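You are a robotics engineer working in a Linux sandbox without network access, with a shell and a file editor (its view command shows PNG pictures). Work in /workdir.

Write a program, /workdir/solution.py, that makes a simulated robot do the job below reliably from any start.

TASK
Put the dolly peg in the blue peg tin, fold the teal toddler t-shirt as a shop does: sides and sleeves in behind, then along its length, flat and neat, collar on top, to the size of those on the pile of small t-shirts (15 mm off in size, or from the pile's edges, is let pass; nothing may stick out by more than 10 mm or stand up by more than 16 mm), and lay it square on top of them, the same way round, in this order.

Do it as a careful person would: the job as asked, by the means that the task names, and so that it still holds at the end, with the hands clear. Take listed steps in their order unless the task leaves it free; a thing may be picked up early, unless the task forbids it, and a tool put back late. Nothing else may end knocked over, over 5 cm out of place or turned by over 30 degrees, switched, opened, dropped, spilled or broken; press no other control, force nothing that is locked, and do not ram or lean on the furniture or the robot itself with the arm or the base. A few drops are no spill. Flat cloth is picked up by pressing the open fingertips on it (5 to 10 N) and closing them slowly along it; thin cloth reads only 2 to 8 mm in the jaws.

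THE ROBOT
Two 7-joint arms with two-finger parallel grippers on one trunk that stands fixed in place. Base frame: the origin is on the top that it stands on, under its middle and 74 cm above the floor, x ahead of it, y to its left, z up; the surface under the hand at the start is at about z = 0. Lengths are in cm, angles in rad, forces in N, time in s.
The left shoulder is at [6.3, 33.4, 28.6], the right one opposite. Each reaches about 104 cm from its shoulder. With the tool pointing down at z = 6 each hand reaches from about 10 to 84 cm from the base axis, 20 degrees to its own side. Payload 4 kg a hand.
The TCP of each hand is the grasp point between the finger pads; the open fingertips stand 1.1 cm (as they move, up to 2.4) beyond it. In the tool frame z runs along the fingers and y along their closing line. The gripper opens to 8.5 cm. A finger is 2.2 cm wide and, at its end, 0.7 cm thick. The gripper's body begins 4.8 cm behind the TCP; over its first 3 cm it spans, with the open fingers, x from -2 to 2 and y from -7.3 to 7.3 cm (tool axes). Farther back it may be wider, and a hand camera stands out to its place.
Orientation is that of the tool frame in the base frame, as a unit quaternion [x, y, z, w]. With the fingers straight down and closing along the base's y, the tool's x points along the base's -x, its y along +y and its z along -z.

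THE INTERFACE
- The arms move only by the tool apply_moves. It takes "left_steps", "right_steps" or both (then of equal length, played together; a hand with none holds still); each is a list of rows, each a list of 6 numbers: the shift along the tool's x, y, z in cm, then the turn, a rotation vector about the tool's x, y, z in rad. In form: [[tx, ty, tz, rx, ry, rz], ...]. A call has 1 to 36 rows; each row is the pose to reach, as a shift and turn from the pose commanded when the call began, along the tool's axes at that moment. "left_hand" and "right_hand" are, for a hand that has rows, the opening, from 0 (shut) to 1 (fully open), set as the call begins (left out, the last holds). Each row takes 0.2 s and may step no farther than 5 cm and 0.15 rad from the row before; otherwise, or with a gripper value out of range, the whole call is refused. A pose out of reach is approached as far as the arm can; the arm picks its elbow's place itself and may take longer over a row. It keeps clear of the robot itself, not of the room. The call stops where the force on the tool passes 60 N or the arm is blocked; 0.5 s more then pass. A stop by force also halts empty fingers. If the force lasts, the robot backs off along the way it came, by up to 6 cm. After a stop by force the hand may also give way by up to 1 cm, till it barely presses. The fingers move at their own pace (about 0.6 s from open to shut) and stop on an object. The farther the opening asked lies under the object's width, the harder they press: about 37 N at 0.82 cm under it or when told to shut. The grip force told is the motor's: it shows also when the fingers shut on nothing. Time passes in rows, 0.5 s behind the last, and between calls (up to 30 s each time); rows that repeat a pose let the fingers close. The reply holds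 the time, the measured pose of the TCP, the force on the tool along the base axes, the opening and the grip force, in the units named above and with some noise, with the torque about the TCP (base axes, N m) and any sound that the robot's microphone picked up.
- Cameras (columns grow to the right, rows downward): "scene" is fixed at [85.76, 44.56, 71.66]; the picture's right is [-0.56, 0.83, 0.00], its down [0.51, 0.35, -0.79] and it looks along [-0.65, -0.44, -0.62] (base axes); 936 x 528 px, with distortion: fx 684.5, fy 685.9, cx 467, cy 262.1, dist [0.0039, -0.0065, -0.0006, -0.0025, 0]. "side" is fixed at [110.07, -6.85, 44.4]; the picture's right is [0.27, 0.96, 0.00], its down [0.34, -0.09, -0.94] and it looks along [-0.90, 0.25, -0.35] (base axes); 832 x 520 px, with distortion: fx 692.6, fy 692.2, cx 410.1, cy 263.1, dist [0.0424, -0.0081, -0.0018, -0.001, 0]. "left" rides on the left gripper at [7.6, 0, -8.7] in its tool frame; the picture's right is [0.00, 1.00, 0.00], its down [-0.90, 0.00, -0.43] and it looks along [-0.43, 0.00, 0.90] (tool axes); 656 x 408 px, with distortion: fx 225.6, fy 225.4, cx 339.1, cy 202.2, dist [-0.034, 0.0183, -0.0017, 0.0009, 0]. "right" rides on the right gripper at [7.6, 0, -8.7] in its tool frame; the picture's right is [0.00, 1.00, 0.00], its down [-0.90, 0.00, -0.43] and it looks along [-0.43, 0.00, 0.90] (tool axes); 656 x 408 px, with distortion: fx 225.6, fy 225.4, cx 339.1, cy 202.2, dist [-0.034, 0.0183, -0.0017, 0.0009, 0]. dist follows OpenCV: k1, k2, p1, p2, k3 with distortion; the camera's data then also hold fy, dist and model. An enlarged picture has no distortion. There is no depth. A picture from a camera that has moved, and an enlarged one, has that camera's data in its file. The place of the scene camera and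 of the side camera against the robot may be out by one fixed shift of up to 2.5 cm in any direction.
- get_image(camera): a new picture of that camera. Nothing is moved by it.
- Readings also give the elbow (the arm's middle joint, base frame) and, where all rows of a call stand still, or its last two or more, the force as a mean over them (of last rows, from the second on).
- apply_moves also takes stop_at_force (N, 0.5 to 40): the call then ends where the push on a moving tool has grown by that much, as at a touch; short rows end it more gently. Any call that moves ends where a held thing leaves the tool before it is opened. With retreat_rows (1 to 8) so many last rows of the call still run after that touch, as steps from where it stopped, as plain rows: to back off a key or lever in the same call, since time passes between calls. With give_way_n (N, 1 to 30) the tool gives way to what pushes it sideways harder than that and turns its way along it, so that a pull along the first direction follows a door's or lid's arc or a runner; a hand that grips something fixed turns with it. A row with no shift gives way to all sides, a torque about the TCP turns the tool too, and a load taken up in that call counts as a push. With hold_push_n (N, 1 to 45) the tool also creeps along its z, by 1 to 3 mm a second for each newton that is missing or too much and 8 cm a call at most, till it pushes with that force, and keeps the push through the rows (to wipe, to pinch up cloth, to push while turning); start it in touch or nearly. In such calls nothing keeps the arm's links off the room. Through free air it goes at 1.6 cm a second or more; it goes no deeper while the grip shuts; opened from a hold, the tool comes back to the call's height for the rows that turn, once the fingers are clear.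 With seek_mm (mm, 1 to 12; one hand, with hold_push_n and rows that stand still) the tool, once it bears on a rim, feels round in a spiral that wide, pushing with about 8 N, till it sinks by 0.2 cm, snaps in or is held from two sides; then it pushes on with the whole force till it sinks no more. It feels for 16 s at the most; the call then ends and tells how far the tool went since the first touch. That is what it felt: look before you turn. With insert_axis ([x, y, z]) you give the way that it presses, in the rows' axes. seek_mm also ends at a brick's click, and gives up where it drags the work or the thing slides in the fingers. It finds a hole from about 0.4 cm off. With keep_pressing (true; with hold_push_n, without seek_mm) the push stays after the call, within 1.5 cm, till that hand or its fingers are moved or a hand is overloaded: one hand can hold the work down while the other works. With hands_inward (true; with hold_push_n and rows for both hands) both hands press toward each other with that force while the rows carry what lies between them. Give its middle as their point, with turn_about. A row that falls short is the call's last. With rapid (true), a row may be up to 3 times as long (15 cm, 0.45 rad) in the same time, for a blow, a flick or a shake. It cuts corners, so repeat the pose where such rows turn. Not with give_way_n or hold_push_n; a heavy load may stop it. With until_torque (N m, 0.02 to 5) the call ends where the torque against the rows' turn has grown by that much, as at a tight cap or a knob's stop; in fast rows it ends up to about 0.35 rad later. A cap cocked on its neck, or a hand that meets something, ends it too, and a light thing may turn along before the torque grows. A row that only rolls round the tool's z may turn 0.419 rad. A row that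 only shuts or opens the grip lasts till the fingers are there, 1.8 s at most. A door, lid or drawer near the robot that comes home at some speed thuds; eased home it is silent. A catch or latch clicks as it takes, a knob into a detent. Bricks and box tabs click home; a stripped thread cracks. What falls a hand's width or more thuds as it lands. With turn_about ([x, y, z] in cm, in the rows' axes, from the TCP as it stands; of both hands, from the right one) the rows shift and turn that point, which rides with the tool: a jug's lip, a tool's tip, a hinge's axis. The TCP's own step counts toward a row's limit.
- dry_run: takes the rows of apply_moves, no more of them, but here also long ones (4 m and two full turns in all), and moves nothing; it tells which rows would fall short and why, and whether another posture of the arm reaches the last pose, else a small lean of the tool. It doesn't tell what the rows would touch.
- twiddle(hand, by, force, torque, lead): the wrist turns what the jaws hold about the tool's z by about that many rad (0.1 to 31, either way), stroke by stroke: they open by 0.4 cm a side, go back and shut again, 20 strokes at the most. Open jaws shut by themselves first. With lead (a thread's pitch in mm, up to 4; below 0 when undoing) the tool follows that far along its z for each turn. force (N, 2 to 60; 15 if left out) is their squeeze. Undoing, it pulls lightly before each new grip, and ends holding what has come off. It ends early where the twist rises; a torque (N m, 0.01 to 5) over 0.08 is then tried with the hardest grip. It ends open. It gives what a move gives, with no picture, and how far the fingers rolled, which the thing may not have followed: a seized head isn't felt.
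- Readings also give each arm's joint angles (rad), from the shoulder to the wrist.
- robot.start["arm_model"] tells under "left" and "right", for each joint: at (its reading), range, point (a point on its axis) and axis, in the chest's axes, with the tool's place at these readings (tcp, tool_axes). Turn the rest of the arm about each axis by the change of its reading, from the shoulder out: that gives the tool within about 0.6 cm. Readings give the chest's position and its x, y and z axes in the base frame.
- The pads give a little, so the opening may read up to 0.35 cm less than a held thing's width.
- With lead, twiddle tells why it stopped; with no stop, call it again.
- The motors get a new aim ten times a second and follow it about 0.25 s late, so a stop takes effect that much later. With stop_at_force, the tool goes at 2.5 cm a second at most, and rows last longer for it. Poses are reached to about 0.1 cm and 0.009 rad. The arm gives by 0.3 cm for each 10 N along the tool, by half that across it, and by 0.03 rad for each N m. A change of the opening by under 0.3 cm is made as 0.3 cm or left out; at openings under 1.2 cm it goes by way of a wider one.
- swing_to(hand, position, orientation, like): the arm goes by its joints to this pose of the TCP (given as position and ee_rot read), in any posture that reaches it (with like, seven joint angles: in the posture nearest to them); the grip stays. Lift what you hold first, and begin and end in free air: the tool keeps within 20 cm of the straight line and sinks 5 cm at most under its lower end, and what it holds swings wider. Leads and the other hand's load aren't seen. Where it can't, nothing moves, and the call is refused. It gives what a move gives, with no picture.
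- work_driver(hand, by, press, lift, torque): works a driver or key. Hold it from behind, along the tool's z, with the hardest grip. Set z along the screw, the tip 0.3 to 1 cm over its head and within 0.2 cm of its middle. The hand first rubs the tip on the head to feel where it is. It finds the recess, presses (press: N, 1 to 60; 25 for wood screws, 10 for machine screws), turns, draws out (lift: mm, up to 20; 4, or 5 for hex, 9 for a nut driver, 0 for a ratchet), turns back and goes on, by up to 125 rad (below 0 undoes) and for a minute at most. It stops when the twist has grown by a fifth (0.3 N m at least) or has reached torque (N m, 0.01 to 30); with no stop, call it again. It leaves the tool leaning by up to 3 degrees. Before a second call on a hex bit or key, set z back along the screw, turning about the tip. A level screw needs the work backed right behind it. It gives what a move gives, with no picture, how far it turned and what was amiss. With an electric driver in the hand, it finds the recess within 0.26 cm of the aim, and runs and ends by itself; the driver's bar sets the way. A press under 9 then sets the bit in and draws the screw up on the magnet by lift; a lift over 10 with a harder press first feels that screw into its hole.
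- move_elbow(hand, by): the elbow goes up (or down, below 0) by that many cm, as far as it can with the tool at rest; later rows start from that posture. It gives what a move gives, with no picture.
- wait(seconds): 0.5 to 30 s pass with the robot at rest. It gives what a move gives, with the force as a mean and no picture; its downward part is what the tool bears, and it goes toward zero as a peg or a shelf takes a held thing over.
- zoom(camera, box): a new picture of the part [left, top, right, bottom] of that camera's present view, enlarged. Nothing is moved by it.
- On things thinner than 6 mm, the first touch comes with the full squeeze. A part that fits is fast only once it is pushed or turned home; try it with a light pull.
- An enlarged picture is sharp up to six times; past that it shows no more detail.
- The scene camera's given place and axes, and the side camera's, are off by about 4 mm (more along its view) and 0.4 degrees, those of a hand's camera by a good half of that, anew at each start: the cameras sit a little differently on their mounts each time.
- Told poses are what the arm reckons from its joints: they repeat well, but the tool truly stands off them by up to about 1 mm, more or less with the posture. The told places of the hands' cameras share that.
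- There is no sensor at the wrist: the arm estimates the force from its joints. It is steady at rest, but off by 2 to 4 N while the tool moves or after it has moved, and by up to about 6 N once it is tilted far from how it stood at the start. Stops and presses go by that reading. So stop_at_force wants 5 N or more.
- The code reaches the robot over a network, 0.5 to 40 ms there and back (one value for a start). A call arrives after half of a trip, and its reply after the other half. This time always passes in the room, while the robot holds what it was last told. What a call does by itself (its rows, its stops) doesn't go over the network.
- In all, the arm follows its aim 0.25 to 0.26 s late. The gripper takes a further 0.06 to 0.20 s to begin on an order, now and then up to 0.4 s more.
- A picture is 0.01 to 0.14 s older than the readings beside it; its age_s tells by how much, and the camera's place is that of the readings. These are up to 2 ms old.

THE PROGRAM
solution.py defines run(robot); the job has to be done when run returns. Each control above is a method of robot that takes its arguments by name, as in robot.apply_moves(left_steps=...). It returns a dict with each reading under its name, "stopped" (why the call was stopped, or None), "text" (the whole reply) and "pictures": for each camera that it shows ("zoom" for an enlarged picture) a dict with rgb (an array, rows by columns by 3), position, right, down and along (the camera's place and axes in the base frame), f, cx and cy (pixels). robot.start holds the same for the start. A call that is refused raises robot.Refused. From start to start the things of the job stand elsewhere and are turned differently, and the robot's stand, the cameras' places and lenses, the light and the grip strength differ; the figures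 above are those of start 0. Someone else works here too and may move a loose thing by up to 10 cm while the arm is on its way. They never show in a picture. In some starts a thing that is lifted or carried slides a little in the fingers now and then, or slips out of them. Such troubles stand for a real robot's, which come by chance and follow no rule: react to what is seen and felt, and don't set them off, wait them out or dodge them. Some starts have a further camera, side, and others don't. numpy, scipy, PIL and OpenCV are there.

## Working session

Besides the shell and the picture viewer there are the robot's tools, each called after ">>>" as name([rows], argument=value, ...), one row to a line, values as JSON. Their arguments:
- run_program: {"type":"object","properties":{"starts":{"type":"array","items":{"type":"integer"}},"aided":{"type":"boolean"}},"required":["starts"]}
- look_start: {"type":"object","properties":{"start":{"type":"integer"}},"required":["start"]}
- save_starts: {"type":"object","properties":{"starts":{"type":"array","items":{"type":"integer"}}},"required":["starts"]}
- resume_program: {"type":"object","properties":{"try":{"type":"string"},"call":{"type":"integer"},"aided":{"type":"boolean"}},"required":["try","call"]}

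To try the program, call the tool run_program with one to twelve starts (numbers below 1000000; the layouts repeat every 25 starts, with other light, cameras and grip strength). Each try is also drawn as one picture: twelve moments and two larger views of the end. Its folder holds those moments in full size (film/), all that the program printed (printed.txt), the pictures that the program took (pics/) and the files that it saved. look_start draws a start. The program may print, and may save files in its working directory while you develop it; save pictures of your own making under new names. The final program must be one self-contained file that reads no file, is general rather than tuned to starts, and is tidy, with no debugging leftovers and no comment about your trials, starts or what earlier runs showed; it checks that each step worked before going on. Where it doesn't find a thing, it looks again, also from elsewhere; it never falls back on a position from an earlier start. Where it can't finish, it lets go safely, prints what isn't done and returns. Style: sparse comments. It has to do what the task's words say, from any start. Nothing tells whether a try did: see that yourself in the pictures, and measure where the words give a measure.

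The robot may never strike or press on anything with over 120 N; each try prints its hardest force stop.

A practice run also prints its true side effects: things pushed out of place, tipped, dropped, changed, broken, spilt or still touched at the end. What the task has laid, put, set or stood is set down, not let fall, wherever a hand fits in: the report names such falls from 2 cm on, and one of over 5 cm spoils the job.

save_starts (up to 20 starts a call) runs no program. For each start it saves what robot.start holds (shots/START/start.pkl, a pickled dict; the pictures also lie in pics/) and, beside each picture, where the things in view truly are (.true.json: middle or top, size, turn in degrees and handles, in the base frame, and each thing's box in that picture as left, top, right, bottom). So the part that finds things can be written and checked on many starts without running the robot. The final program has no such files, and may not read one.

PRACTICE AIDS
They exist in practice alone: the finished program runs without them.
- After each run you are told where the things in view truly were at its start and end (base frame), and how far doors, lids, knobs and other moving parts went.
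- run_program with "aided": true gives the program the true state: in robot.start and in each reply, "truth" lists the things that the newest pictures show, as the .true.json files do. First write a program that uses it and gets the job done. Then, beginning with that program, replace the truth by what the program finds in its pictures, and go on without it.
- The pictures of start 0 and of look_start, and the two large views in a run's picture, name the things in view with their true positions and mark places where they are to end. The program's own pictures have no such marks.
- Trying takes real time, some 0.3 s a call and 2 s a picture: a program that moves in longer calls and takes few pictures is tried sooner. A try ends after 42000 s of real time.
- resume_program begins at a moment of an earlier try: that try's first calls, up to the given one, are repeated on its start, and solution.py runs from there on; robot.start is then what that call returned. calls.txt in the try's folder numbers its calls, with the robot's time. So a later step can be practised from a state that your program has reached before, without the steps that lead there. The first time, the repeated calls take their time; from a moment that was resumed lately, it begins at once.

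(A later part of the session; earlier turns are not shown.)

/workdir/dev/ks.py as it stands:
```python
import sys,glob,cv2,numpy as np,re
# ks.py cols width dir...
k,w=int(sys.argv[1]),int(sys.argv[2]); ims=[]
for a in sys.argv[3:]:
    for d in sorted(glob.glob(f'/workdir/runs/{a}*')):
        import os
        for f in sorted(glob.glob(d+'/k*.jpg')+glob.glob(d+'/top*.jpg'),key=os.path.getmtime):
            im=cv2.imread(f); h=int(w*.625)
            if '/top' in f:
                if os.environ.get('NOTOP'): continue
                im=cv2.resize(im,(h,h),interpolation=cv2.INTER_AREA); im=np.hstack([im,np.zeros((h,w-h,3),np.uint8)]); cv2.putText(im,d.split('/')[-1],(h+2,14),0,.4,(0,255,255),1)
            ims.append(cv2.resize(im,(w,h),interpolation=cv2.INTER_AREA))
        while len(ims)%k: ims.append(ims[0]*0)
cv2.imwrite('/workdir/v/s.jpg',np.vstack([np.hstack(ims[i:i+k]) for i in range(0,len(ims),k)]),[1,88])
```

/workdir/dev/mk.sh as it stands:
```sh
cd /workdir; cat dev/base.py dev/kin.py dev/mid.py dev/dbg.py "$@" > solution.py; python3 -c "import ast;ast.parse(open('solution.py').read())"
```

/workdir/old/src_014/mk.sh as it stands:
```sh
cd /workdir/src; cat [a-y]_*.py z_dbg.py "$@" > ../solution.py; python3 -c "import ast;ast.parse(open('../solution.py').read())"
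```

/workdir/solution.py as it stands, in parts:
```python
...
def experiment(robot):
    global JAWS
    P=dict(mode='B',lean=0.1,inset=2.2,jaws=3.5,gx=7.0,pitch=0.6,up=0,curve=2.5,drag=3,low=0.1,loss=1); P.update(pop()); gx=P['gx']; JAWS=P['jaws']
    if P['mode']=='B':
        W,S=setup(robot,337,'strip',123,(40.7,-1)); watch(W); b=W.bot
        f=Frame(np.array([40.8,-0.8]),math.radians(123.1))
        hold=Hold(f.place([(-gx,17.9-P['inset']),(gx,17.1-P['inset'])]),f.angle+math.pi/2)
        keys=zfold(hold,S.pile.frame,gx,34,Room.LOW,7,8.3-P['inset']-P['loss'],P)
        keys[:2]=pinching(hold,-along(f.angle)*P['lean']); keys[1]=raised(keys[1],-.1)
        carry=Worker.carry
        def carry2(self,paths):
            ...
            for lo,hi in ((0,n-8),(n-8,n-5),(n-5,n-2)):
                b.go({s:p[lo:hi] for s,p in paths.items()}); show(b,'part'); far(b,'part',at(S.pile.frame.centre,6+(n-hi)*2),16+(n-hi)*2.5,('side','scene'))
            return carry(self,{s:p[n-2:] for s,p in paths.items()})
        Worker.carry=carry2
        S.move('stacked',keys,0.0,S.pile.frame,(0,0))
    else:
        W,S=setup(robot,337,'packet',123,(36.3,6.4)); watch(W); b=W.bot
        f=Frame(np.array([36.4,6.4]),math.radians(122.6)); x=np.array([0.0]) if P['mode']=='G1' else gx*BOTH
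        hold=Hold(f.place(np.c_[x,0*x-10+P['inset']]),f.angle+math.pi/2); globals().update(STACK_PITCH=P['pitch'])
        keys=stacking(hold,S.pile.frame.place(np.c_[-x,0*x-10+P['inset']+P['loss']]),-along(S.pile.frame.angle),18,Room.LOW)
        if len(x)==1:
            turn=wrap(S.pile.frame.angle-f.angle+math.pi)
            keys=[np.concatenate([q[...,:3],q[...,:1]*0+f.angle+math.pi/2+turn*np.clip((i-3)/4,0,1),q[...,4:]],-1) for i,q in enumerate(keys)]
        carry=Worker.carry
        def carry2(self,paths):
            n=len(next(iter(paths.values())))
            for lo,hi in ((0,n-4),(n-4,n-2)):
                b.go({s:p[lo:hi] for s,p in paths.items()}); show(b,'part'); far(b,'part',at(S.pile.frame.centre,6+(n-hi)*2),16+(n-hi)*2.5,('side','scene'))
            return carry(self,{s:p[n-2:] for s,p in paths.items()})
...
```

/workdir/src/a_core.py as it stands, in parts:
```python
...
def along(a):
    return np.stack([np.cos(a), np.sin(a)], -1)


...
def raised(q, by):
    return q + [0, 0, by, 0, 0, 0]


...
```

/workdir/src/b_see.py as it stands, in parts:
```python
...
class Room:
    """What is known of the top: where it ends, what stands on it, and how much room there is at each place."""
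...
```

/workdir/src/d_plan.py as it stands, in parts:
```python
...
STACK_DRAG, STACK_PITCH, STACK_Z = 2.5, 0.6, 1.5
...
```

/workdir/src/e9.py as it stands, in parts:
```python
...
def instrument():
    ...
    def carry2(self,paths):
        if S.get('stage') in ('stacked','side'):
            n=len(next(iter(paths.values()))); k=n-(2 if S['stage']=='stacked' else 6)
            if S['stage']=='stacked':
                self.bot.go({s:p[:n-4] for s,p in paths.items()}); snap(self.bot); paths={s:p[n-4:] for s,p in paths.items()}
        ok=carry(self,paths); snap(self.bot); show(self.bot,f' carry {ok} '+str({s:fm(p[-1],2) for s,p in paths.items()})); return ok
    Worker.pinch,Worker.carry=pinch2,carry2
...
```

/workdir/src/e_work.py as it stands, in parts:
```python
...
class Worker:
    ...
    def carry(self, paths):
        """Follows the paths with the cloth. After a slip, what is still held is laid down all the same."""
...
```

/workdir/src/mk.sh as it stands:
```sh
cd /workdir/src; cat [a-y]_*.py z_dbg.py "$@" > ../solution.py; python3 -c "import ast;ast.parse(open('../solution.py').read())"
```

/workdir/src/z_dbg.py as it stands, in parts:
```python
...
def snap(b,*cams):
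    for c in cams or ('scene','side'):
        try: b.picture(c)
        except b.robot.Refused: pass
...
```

>>> resume_program(try="017_start337", call=158, aided=true)

```text
start 337: the program ran to its end; ended at 304 s after 13 calls; force stops 0; side effects: duck tee is still touched; picture: runs/023_start337/film.png
truly, at the start (base frame, cm): dolly peg middle [47.3, -39.7, 0.8], turned -67.0 degrees; peg tin top [59.9, -29.5, 0.4], turned -115.0 degrees; teal toddler t-shirt middle [38.8, -4.7, 2.3], its own corners (two of the hem, then the upper outer ends) [[30.9, -9.2, 0.2], [39.3, -12.7, 1.5], [46.7, -11.5, 1.1], [32.5, 4.0, 0.1]], the middle of its top edge [50.1, -4.8, 1.5], 24% lying open; folded red t-shirt middle [29.1, -31.1, 3.0], turned -59.0 degrees; folded cream t-shirt middle [29.8, -31.5, 1.0], turned -61.0 degrees; blue peg tin middle [59.9, -29.5, 1.8], turned -115.0 degrees
truly, at the end (base frame, cm): dolly peg middle [59.8, -29.5, 1.2], turned -116.0 degrees; peg tin top [59.9, -29.5, 0.4], turned -115.0 degrees; teal toddler t-shirt middle [31.2, -29.5, 10.5], its own corners (two of the hem, then the upper outer ends) [[26.1, -27.0, 4.6], [30.6, -31.9, 4.2], [29.1, -27.1, 10.0], [31.1, -29.8, 4.9]], the middle of its top edge [39.4, -26.3, 3.9], 19% lying open; folded red t-shirt middle [29.1, -31.1, 3.0], turned -59.0 degrees; folded cream t-shirt middle [29.8, -31.5, 1.0], turned -61.0 degrees; blue peg tin middle [59.9, -29.5, 1.8], turned -115.0 degrees
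CRASH Traceback (most recent call last):
  File "solution.py", line 1488, in run
    try: experiment(robot)
         ~~~~~~~~~~^^^^^^^
  File "solution.py", line 1542, in experiment
    S.move('stacked',keys,0.0,S.pile.frame,(0,0))
    ~~~~~~^^^^^^^^^^^^^^^^^^^^^^^^^^^^^^^^^^^^^^^
  File "solution.py", line 1423, in move2
    log(f'MOVE {stage}'); ok=move(self,stage,*a); S['ops']+=ok
                             ~~~~^^^^^^^^^^^^^^^
  File "solution.py", line 1163, in move
    route, done = self.worker.handle(self.planner.routes(path(leaving(keys)), costs), wipe)
                  ~~~~~~~~~~~~~~~~~~^^^^^^^^^^^^^^^^^^^^^^^^^^^^^^^^^^^^^^^^^^^^^^^^^^^^^^^
  File "solution.py", line 971, in handle
    done = self.pinch({s: p[1] for s, p in paths.items()}) and self.carry({s: p[2:-1] for s, p in paths.items()})
                                                               ~~~~~~~~~~^^^^^^^^^^^^^^^^^^^^^^^^^^^^^^^^^^^^^^^^
  File "solution.py", line 1540, in carry2
    return carry(self,{s:p[n-2:] for s,p in paths.items()})
  File "solution.py", line 1481, in carry2
    ok=carry(self,paths); peek(b,'end',paths); far(b,'end',mid(paths)); return ok
  File "solution.py", line 1393, in carry2
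    self.bot.go({s:p[:n-4] for s,p in paths.items()}); snap(self.bot); paths={s:p[n-4:] for s,p in paths.items()}
    ~~~~~~~~~~~^^^^^^^^^^^^^^^^^^^^^^^^^^^^^^^^^^^^^^
  File "solution.py", line 1373, in go2
    ok=go(self,paths,*a,**k)
  File "solution.py", line 204, in go
    paths = self.steps(paths, step, 0.145)
  File "solution.py", line 199, in steps
    return {s: np.vstack([np.linspace(a, b, n + 1)[1:] for a, b, n in zip(path, path[1:], counts)])
               ~~~~~~~~~^^^^^^^^^^^^^^^^^^^^^^^^^^^^^^^^^^^^^^^^^^^^^^^^^^^^^^^^^^^^^^^^^^^^^^^^^^^
    return _nx.concatenate(arrs, 0, dtype=dtype, casting=casting)
           ~~~~~~~~~~~~~~~^^^^^^^^^^^^^^^^^^^^^^^^^^^^^^^^^^^^^^^
ValueError: need at least one array to concatenate
```

```bash
cd /workdir; cat runs/0{22,23}_start337/log.txt | grep -E "^Q|pinch|corners|NO R|CUT|area|top|Error|pat|^end|part" | cut -c1-220; python3 dev/ks.py 5 384 022 023
```

```text
Q dict(mode='B')
[   45r 268.9s]  pinch True {'right': [26.36, 8.53, -0.05, 3.73, 0.12, -0.04], 'left': [38.52, 15.51, -0.05, 3.72, -0.0, -0.12]}  | l [38.7, 15.7, 2.8] w0.68 g11.8 F[0.2, -1.2, 7.1] | r [26.1, 8.6, 2.8] w0.27 g20.0 F[1.4
        tee [[54.8,-11.8,1.2],[47.0,-19.7,1.5],[39.8,9.1,1.0],[34.1,10.8,1.3]] neck [28.5,12.0,0.3] top 3.4 open 0.58
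[  104r 274.3s] part  | l [34.2, -19.3, 42.6] w0.61 g10.3 F[0.8, -0.4, -1.0] | r [41.1, -32.1, 42.7] w0.24 g19.6 F[-0.1, -0.1, 0.4]
        tee [[35.6,-24.6,8.4],[39.6,-27.4,5.1],[45.6,-26.9,30.2],[37.6,-25.5,40.1]] neck [37.1,-30.1,40.3] top 41.8 open 0.09
[  137r 276.7s] part  | l [15.7, -31.0, 23.5] w0.51 g19.9 F[0.6, -0.4, -0.2] | r [21.7, -43.5, 23.7] w0.24 g19.9 F[0.1, 0.5, 1.5]
        tee [[35.2,-20.1,2.5],[45.0,-30.7,3.3],[28.6,-41.0,12.3],[17.9,-37.3,20.9]] neck [17.8,-41.5,20.5] top 22.8 open 0.41
[  180r 279.6s] part  | l [26.9, -24.2, 16.2] w0.51 g20.1 F[-1.4, -0.5, -0.5] | r [33.5, -36.7, 16.5] w0.24 g19.7 F[-0.5, 0.3, 1.0]
        tee [[35.3,-20.0,2.7],[44.9,-30.5,3.5],[32.1,-34.8,5.7],[30.6,-28.9,12.7]] neck [28.8,-35.1,14.4] top 15.8 open 0.31
    route, done = self.worker.handle(self.planner.routes(path(leaving(keys)), costs), wipe)
    done = self.pinch({s: p[1] for s, p in paths.items()}) and self.carry({s: p[2:-1] for s, p in paths.items()})
    return carry(self,{s:p[n-2:] for s,p in paths.items()})
    ok=carry(self,paths); peek(b,'end',paths); far(b,'end',mid(paths)); return ok
    self.bot.go({s:p[:n-4] for s,p in paths.items()}); snap(self.bot); paths={s:p[n-4:] for s,p in paths.items()}
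    ok=go(self,paths,*a,**k)
    paths = self.steps(paths, step, 0.145)
    return {s: np.vstack([np.linspace(a, b, n + 1)[1:] for a, b, n in zip(path, path[1:], counts)])
ValueError: need at least one array to concatenate
end 183
Q dict(mode='G1',inset=2.2,jaws=5,pitch=0.1)
[   52r 297.6s]  pinch True {'left': [40.6, -0.17, 0.05, 0.57, -0.0, -0.0]}  | l [40.8, -0.3, 3.0] w0.51 g19.6 F[0.5, 0.1, 10.6] | r [46.0, -51.0, 28.5] w2.96 g0.0 F[-0.3, -0.1, 0.3]
        tee [[38.7,14.3,0.7],[28.0,8.3,1.2],[41.9,5.7,1.1],[36.3,7.2,1.2]] neck [29.8,10.0,0.4] top 4.3 open 0.29
[   99r 302.2s] part  | l [40.4, -24.0, 26.7] w0.48 g19.4 F[0.0, -0.9, -1.5] | r [46.0, -51.0, 28.5] w2.96 g0.2 F[-0.2, -0.1, 0.2]
        tee [[33.5,-22.4,9.9],[37.8,-28.7,7.8],[39.2,-21.4,17.2],[40.0,-25.7,13.9]] neck [44.3,-24.1,7.2] top 26.8 open 0.13
[  115r 303.6s] part  | l [29.9, -30.4, 19.4] w0.48 g19.8 F[0.6, -0.4, 0.3] | r [46.0, -51.0, 28.5] w2.96 g0.2 F[-0.3, -0.2, 0.3]
        tee [[26.1,-27.0,4.6],[30.6,-31.9,4.2],[29.1,-27.1,10.0],[31.1,-29.8,4.9]] neck [39.4,-26.3,3.9] top 19.5 open 0.19
    route, done = self.worker.handle(self.planner.routes(path(leaving(keys)), costs), wipe)
    done = self.pinch({s: p[1] for s, p in paths.items()}) and self.carry({s: p[2:-1] for s, p in paths.items()})
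    return carry(self,{s:p[n-2:] for s,p in paths.items()})
    ok=carry(self,paths); peek(b,'end',paths); far(b,'end',mid(paths)); return ok
    self.bot.go({s:p[:n-4] for s,p in paths.items()}); snap(self.bot); paths={s:p[n-4:] for s,p in paths.items()}
    ok=go(self,paths,*a,**k)
    paths = self.steps(paths, step, 0.145)
    return {s: np.vstack([np.linspace(a, b, n + 1)[1:] for a, b, n in zip(path, path[1:], counts)])
ValueError: need at least one array to concatenate
end 118
```

View /workdir/v/s.jpg

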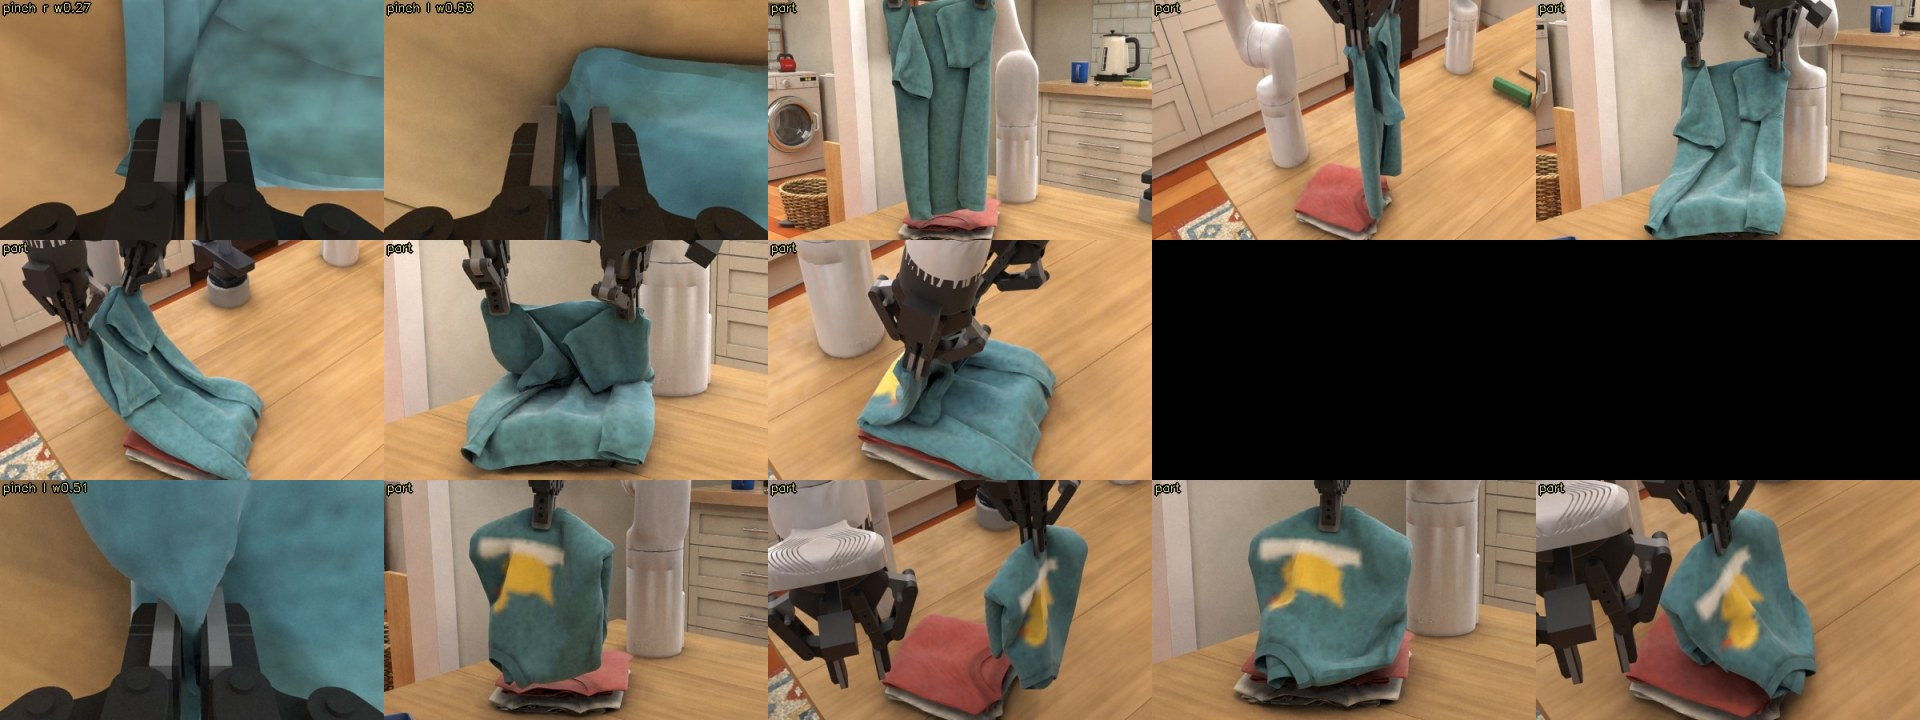

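```bash
cd /workdir; python3 - <<'E'
s=open('src/e9.py').read()
a=s.index("        if S.get('stage') in ('stacked','side'):"); b=s.index("        ok=carry(self,paths); snap")
s=s[:a]+s[b:]
s=s.replace("ok=carry(self,paths); snap(self.bot); show","ok=carry(self,paths); show")
open('src/e9.py','w').write(s)
s=open('src/x1.txt').read()
s=s.replace("globals().update(STACK_PITCH=P['pitch'])","globals().update(STACK_PITCH=P['pitch'],STACK_DRAG=P['drag'])")
s=s.replace("-along(S.pile.frame.angle),18,Room.LOW)","-along(S.pile.frame.angle),P['depth'],Room.LOW)").replace("low=0.1,","low=0.1,depth=16,")
s=s.replace("        if len(x)==1:","        keys[3]=raised(keys[3],4)\n        if len(x)==1:")
open('src/x1.txt','w').write(s)
E
cat > q.txt <<'E'
dict(mode='G2',inset=1.8,jaws=5,pitch=0.0,drag=9,gx=6.5)
dict(mode='G1',inset=1.8,jaws=5,pitch=0.2,drag=9)
E
sh src/mk.sh e9.py e10.py x1.txt
```

```text
(no output)
```

>>> resume_program(try="017_start337", call=158, aided=true)

```text
start 337: the program ran to its end; ended at 352 s after 45 calls; force stops 0; side effects: none; picture: runs/024_start337/film.png
truly, at the start (base frame, cm): dolly peg middle [47.3, -39.7, 0.8], turned -67.0 degrees; peg tin top [59.9, -29.5, 0.4], turned -115.0 degrees; teal toddler t-shirt middle [38.8, -4.7, 2.3], its own corners (two of the hem, then the upper outer ends) [[30.9, -9.2, 0.2], [39.3, -12.7, 1.5], [46.7, -11.5, 1.1], [32.5, 4.0, 0.1]], the middle of its top edge [50.1, -4.8, 1.5], 24% lying open; folded red t-shirt middle [29.1, -31.1, 3.0], turned -59.0 degrees; folded cream t-shirt middle [29.8, -31.5, 1.0], turned -61.0 degrees; blue peg tin middle [59.9, -29.5, 1.8], turned -115.0 degrees
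truly, at the end (base frame, cm): dolly peg middle [59.8, -29.5, 1.2], turned -116.0 degrees; peg tin top [59.9, -29.5, 0.4], turned -115.0 degrees; teal toddler t-shirt middle [27.0, -32.9, 5.0], its own corners (two of the hem, then the upper outer ends) [[26.9, -20.4, 4.5], [36.5, -36.2, 4.5], [25.3, -29.0, 5.5], [31.2, -28.8, 4.8]], the middle of its top edge [38.7, -30.2, 4.2], 34% lying open; brown carton back top flap middle [43.4, 56.5, 1.1], turned to 0.0 degrees (shut 90.0, open 0.0); brown carton right top flap middle [43.0, 53.0, 0.4], turned to -0.0 degrees (shut 90.0, open 0.0); brown carton back wall middle [34.5, 56.5, 1.1], turned to 178.0 degrees (shut 90.0, open 0.0); brown carton right wall middle [34.5, 53.0, 0.4], turned to 2.0 degrees (shut 90.0, open 0.0); green tape gun middle [37.9, 34.2, 2.9], turned 5.0 degrees; brown carton right bottom flap middle [26.0, 53.0, 0.4], turned to -0.0 degrees (shut 90.0, open 0.0); brown carton back bottom flap middle [25.6, 56.5, 1.1], turned to 0.0 degrees (shut 90.0, open 0.0); brown carton front top flap middle [43.4, 71.5, 0.2], turned to 0.0 degrees (shut 90.0, open 0.0); brown carton left top flap middle [43.0, 75.0, 0.8], turned to 0.0 degrees (shut 90.0, open 0.0); brown carton left wall middle [34.5, 75.0, 0.8], turned to 2.0 degrees (shut 90.0, open 0.0); brown carton left bottom flap middle [26.0, 75.0, 0.8], turned to 0.0 degrees (shut 90.0, open 0.0)
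truly, parts that move: brown carton back top flap turns from 90 (shut) to 0 (open) degrees: 0 at the start, 0 to 0 on the way, 0 at the end; brown carton right top flap turns from 90 (shut) to 0 (open) degrees: -0 at the start, -0 to -0 on the way, -0 at the end; brown carton back wall turns from 90 (shut) to 0 (open) degrees: 178 at the start, 178 to 178 on the way, 178 at the end; brown carton right wall turns from 90 (shut) to 0 (open) degrees: 2 at the start, 2 to 2 on the way, 2 at the end; brown carton right bottom flap turns from 90 (shut) to 0 (open) degrees: -0 at the start, -0 to -0 on the way, -0 at the end; brown carton back bottom flap turns from 90 (shut) to 0 (open) degrees: 0 at the start, 0 to 0 on the way, 0 at the end; brown carton front top flap turns from 90 (shut) to 0 (open) degrees: 0 at the start, 0 to 0 on the way, 0 at the end; brown carton left top flap turns from 90 (shut) to 0 (open) degrees: 0 at the start, 0 to 0 on the way, 0 at the end
```

>>> resume_program(try="017_start337", call=158, aided=true)

```text
start 337: the program ran to its end; ended at 344 s after 43 calls; force stops 0; side effects: none; picture: runs/025_start337/film.png
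truly, at the start (base frame, cm): dolly peg middle [47.3, -39.7, 0.8], turned -67.0 degrees; peg tin top [59.9, -29.5, 0.4], turned -115.0 degrees; teal toddler t-shirt middle [38.8, -4.7, 2.3], its own corners (two of the hem, then the upper outer ends) [[30.9, -9.2, 0.2], [39.3, -12.7, 1.5], [46.7, -11.5, 1.1], [32.5, 4.0, 0.1]], the middle of its top edge [50.1, -4.8, 1.5], 24% lying open; folded red t-shirt middle [29.1, -31.1, 3.0], turned -59.0 degrees; folded cream t-shirt middle [29.8, -31.5, 1.0], turned -61.0 degrees; blue peg tin middle [59.9, -29.5, 1.8], turned -115.0 degrees
truly, at the end (base frame, cm): dolly peg middle [59.8, -29.5, 1.2], turned -116.0 degrees; peg tin top [59.9, -29.5, 0.4], turned -115.0 degrees; teal toddler t-shirt middle [26.8, -32.9, 5.4], its own corners (two of the hem, then the upper outer ends) [[28.9, -23.2, 4.6], [35.3, -34.0, 4.3], [25.4, -30.0, 5.7], [31.0, -29.9, 4.5]], the middle of its top edge [36.1, -30.1, 4.7], 30% lying open; brown carton back top flap middle [43.4, 56.5, 1.1], turned to 0.0 degrees (shut 90.0, open 0.0); brown carton right top flap middle [43.0, 53.0, 0.4], turned to -0.0 degrees (shut 90.0, open 0.0); brown carton back wall middle [34.5, 56.5, 1.1], turned to 178.0 degrees (shut 90.0, open 0.0); brown carton right wall middle [34.5, 53.0, 0.4], turned to 2.0 degrees (shut 90.0, open 0.0); green tape gun middle [37.9, 34.2, 2.9], turned 5.0 degrees; brown carton right bottom flap middle [26.0, 53.0, 0.4], turned to -0.0 degrees (shut 90.0, open 0.0); brown carton back bottom flap middle [25.6, 56.5, 1.1], turned to 0.0 degrees (shut 90.0, open 0.0); brown carton front top flap middle [43.4, 71.5, 0.2], turned to 0.0 degrees (shut 90.0, open 0.0); brown carton left top flap middle [43.0, 75.0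, 0.8], turned to 0.0 degrees (shut 90.0, open 0.0); brown carton left wall middle [34.5, 75.0, 0.8], turned to 2.0 degrees (shut 90.0, open 0.0); brown carton left bottom flap middle [26.0, 75.0, 0.8], turned to 0.0 degrees (shut 90.0, open 0.0)
truly, parts that move: brown carton back top flap turns from 90 (shut) to 0 (open) degrees: 0 at the start, 0 to 0 on the way, 0 at the end; brown carton right top flap turns from 90 (shut) to 0 (open) degrees: -0 at the start, -0 to -0 on the way, -0 at the end; brown carton back wall turns from 90 (shut) to 0 (open) degrees: 178 at the start, 178 to 178 on the way, 178 at the end; brown carton right wall turns from 90 (shut) to 0 (open) degrees: 2 at the start, 2 to 2 on the way, 2 at the end; brown carton right bottom flap turns from 90 (shut) to 0 (open) degrees: -0 at the start, -0 to -0 on the way, -0 at the end; brown carton back bottom flap turns from 90 (shut) to 0 (open) degrees: 0 at the start, 0 to 0 on the way, 0 at the end; brown carton front top flap turns from 90 (shut) to 0 (open) degrees: 0 at the start, 0 to 0 on the way, 0 at the end; brown carton left top flap turns from 90 (shut) to 0 (open) degrees: 0 at the start, 0 to 0 on the way, 0 at the end
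```

```bash
cd /workdir; cat runs/0{24,25}_start337/log.txt | grep -E "^Q|pinch|carry|corners|NO R|CUT|area|top|Error|pat|^end|part" | cut -c1-220; python3 dev/ks.py 5 384 024 025
```

```text
Q dict(mode='G2',inset=1.8,jaws=5,pitch=0.0,drag=9,gx=6.5)
[  113r 300.4s]  pinch True {'right': [35.34, -4.01, 0.05, 3.71, 0.1, 0.06], 'left': [46.29, 2.99, 0.05, 3.71, -0.1, -0.06]}  | l [46.7, 3.1, 3.1] w0.88 g8.8 F[0.1, 0.4, 9.6] | r [35.2, -3.9, 3.1] w0.88 g18.7 F[-1.6, 2.3
        tee [[39.8,14.7,0.7],[27.6,8.0,1.3],[41.7,6.2,1.1],[36.1,7.8,0.9]] neck [29.7,10.2,0.2] top 4.0 open 0.28
[  174r 305.1s] part  | l [41.0, -16.0, 24.7] w0.75 g7.0 F[0.3, 0.6, 0.4] | r [47.8, -27.8, 24.8] w0.82 g17.9 F[-0.1, 0.3, -0.1]
        tee [[38.2,-15.5,8.4],[45.1,-28.9,8.4],[42.1,-19.1,15.7],[43.4,-21.9,11.2]] neck [46.5,-25.1,5.2] top 25.6 open 0.11
[  194r 306.6s] part  | l [29.0, -23.4, 18.3] w0.75 g6.5 F[0.2, -0.1, 0.0] | r [35.3, -35.2, 18.6] w0.82 g17.5 F[-0.3, -0.2, 0.9]
        tee [[29.1,-20.5,4.1],[37.2,-34.5,4.2],[29.4,-27.0,9.1],[31.7,-28.4,4.8]] neck [40.2,-29.3,1.6] top 19.4 open 0.17
[  215r 308.1s]  carry True {'right': [26.14, -40.39, 5.8, 5.25, -0.06, 0.05], 'left': [19.45, -29.24, 5.8, 4.83, -0.41, -0.24]}  | l [20.4, -28.7, 8.0] w0.75 g6.8 F[0.5, 0.5, 1.1] | r [26.2, -40.5, 8.3] w0.82 g17.5 F[-0
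        tee [[26.8,-20.5,5.1],[36.0,-36.3,4.9],[25.2,-29.2,5.9],[31.2,-28.8,4.9]] neck [38.6,-30.1,4.2] top 9.2 open 0.29
        tee [[26.9,-20.4,4.5],[36.1,-36.2,4.8],[25.3,-29.0,5.8],[31.2,-28.8,4.9]] neck [38.7,-30.1,4.2] top 8.0 open 0.34
        area 392 print 63 block [28.7, -31.2] 32.2 size [19.5, 21.5] ragged 0.9 | true centre [27.0, -32.7, 5.3] size None yaw None
        corners vs pile [[-1.2, 0.5], [0.6, 0.9], [1.0, -1.0], [-0.7, -1.5]]
[  265r 331.4s]    GO CUT  | l [46.0, 51.0, 28.4] w2.96 g0.1 F[0.8, 0.2, -0.4] | r [22.0, -31.2, 14.8] w8.53 g0.1 F[-0.2, -0.8, 1.0]
        tee [[26.9,-20.4,4.5],[36.1,-36.2,4.8],[25.3,-29.0,5.8],[31.2,-28.8,4.9]] neck [38.7,-30.1,4.2] top 8.0 open 0.34
pat -6 -7 8.0
[  270r 338.5s]    GO CUT  | l [46.0, 51.0, 28.4] w2.96 g0.1 F[-0.3, 0.1, -0.6] | r [23.1, -34.7, 13.6] w2.99 g0.1 F[0.2, -0.6, 0.3]
        tee [[26.9,-20.4,4.5],[36.1,-36.2,4.8],[25.3,-29.0,5.8],[31.2,-28.8,4.9]] neck [38.7,-30.1,4.2] top 8.0 open 0.34
pat 0 -7 8.0
pat 6 -7 7.5
pat 6 -1 7.5
pat 0 -1 7.5
[  321r 348.1s]    GO CUT  | l [46.0, 51.0, 28.4] w2.96 g0.1 F[-0.2, 0.0, -0.6] | r [25.2, -26.4, 9.4] w2.99 g0.0 F[-0.7, 0.5, 0.5]
        tee [[26.9,-20.4,4.4],[36.5,-36.2,4.5],[25.3,-29.0,5.5],[31.2,-28.8,4.8]] neck [38.7,-30.2,4.2] top 7.4 open 0.34
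pat -6 -1 7.4
        tee [[26.9,-20.4,4.5],[36.5,-36.2,4.5],[25.3,-29.0,5.5],[31.2,-28.8,4.8]] neck [38.7,-30.2,4.2] top 7.5 open 0.34
        area 398 print 64 block [28.8, -31.3] 32.0 size [19.8, 21.5] ragged 0.9 | true centre [27.0, -32.9, 5.0] size None yaw None
        corners vs pile [[-1.1, 0.6], [0.9, 0.9], [1.3, -1.1], [-0.7, -1.4]]
end 331
Q dict(mode='G1',inset=1.8,jaws=5,pitch=0.2,drag=9)
[   48r 297.3s]  pinch True {'left': [40.82, -0.51, 0.05, 0.57, -0.0, -0.0]}  | l [40.9, -0.6, 3.0] w0.71 g14.3 F[-0.6, 1.0, 11.8] | r [46.0, -51.0, 28.5] w2.96 g0.0 F[-0.6, 0.4, 0.6]
        tee [[38.9,14.2,0.7],[28.0,8.1,1.2],[41.9,5.6,1.1],[36.3,7.1,1.3]] neck [29.8,9.9,0.3] top 4.2 open 0.29
[   89r 301.7s] part  | l [43.8, -22.1, 24.6] w0.61 g12.1 F[0.7, 0.5, -0.4] | r [46.0, -51.0, 28.5] w2.96 g0.1 F[-0.7, 0.5, 0.5]
        tee [[38.3,-19.1,7.2],[45.0,-28.6,6.6],[43.3,-19.7,16.0],[40.5,-24.0,13.1]] neck [43.6,-24.5,6.5] top 24.9 open 0.12
[  104r 303.1s] part  | l [31.4, -29.5, 18.3] w0.61 g11.9 F[-0.4, 1.3, -1.0] | r [46.0, -51.0, 28.5] w2.96 g0.0 F[-0.6, 0.4, 0.5]
        tee [[29.7,-23.8,4.2],[36.2,-33.4,4.2],[31.6,-26.5,9.9],[31.5,-29.2,4.2]] neck [38.2,-27.5,4.2] top 18.6 open 0.15
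[  120r 304.6s]  carry True {'left': [22.8, -34.82, 5.8, 2.11, 0.08, -0.0]}  | l [22.6, -34.8, 8.3] w0.61 g12.3 F[1.5, 0.6, 0.8] | r [46.0, -51.0, 28.5] w2.96 g0.0 F[-0.6, 0.5, 0.5]
        tee [[29.1,-23.5,4.7],[35.5,-33.9,5.1],[25.1,-30.2,6.5],[30.7,-30.7,4.9]] neck [36.0,-29.7,5.1] top 9.9 open 0.24
        tee [[29.1,-23.3,4.5],[35.6,-34.0,4.9],[25.4,-30.1,6.6],[30.8,-30.5,4.7]] neck [36.0,-29.8,5.0] top 9.6 open 0.28
        area 333 print 40 block [27.6, -31.5] 34.0 size [19.5, 18.8] ragged 0.6 | true centre [26.9, -32.8, 5.8] size None yaw None
        corners vs pile [[-1.7, -2.3], [-0.1, -1.2], [0.9, -0.5], [-0.7, -1.5]]
[  160r 323.6s]    GO CUT  | l [46.0, 51.0, 28.4] w2.99 g0.1 F[-0.5, -0.3, -1.4] | r [22.3, -31.7, 14.9] w8.47 g0.1 F[0.2, -0.1, -0.2]
        tee [[29.1,-23.3,4.5],[35.6,-34.0,4.9],[25.4,-30.1,6.6],[30.8,-30.5,4.7]] neck [36.0,-29.8,5.0] top 9.6 open 0.28
pat -6 -7 9.6
[  165r 330.8s]    GO CUT  | l [46.0, 51.0, 28.5] w3.03 g0.2 F[0.2, 0.5, -0.3] | r [23.1, -34.7, 13.6] w3.03 g0.1 F[-0.1, 0.0, 1.0]
        tee [[29.1,-23.3,4.5],[35.6,-34.0,4.9],[25.4,-30.1,6.6],[30.8,-30.5,4.7]] neck [36.0,-29.8,5.0] top 9.6 open 0.28
pat 0 -7 9.6
pat 6 -7 8.0
pat 6 -1 8.0
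pat 0 -1 7.9
[  221r 340.3s]    GO CUT  | l [46.0, 51.0, 28.5] w3.03 g0.1 F[0.3, 0.6, -0.6] | r [25.2, -26.4, 9.4] w3.03 g0.0 F[-0.1, -0.8, 0.5]
        tee [[28.9,-23.2,4.6],[35.3,-34.0,4.3],[25.4,-30.0,5.7],[31.0,-29.9,4.5]] neck [36.1,-30.1,4.7] top 7.8 open 0.3
pat -6 -1 7.8
        tee [[28.9,-23.2,4.6],[35.3,-34.0,4.3],[25.4,-30.0,5.7],[31.0,-29.9,4.5]] neck [36.1,-30.1,4.7] top 7.9 open 0.3
        area 349 print 55 block [27.5, -31.6] 34.0 size [19.7, 19.4] ragged 0.5 | true centre [26.8, -32.9, 5.4] size None yaw None
        corners vs pile [[-1.8, -2.1], [0.1, -1.0], [1.1, -0.9], [-0.8, -2.0]]
end 231
```

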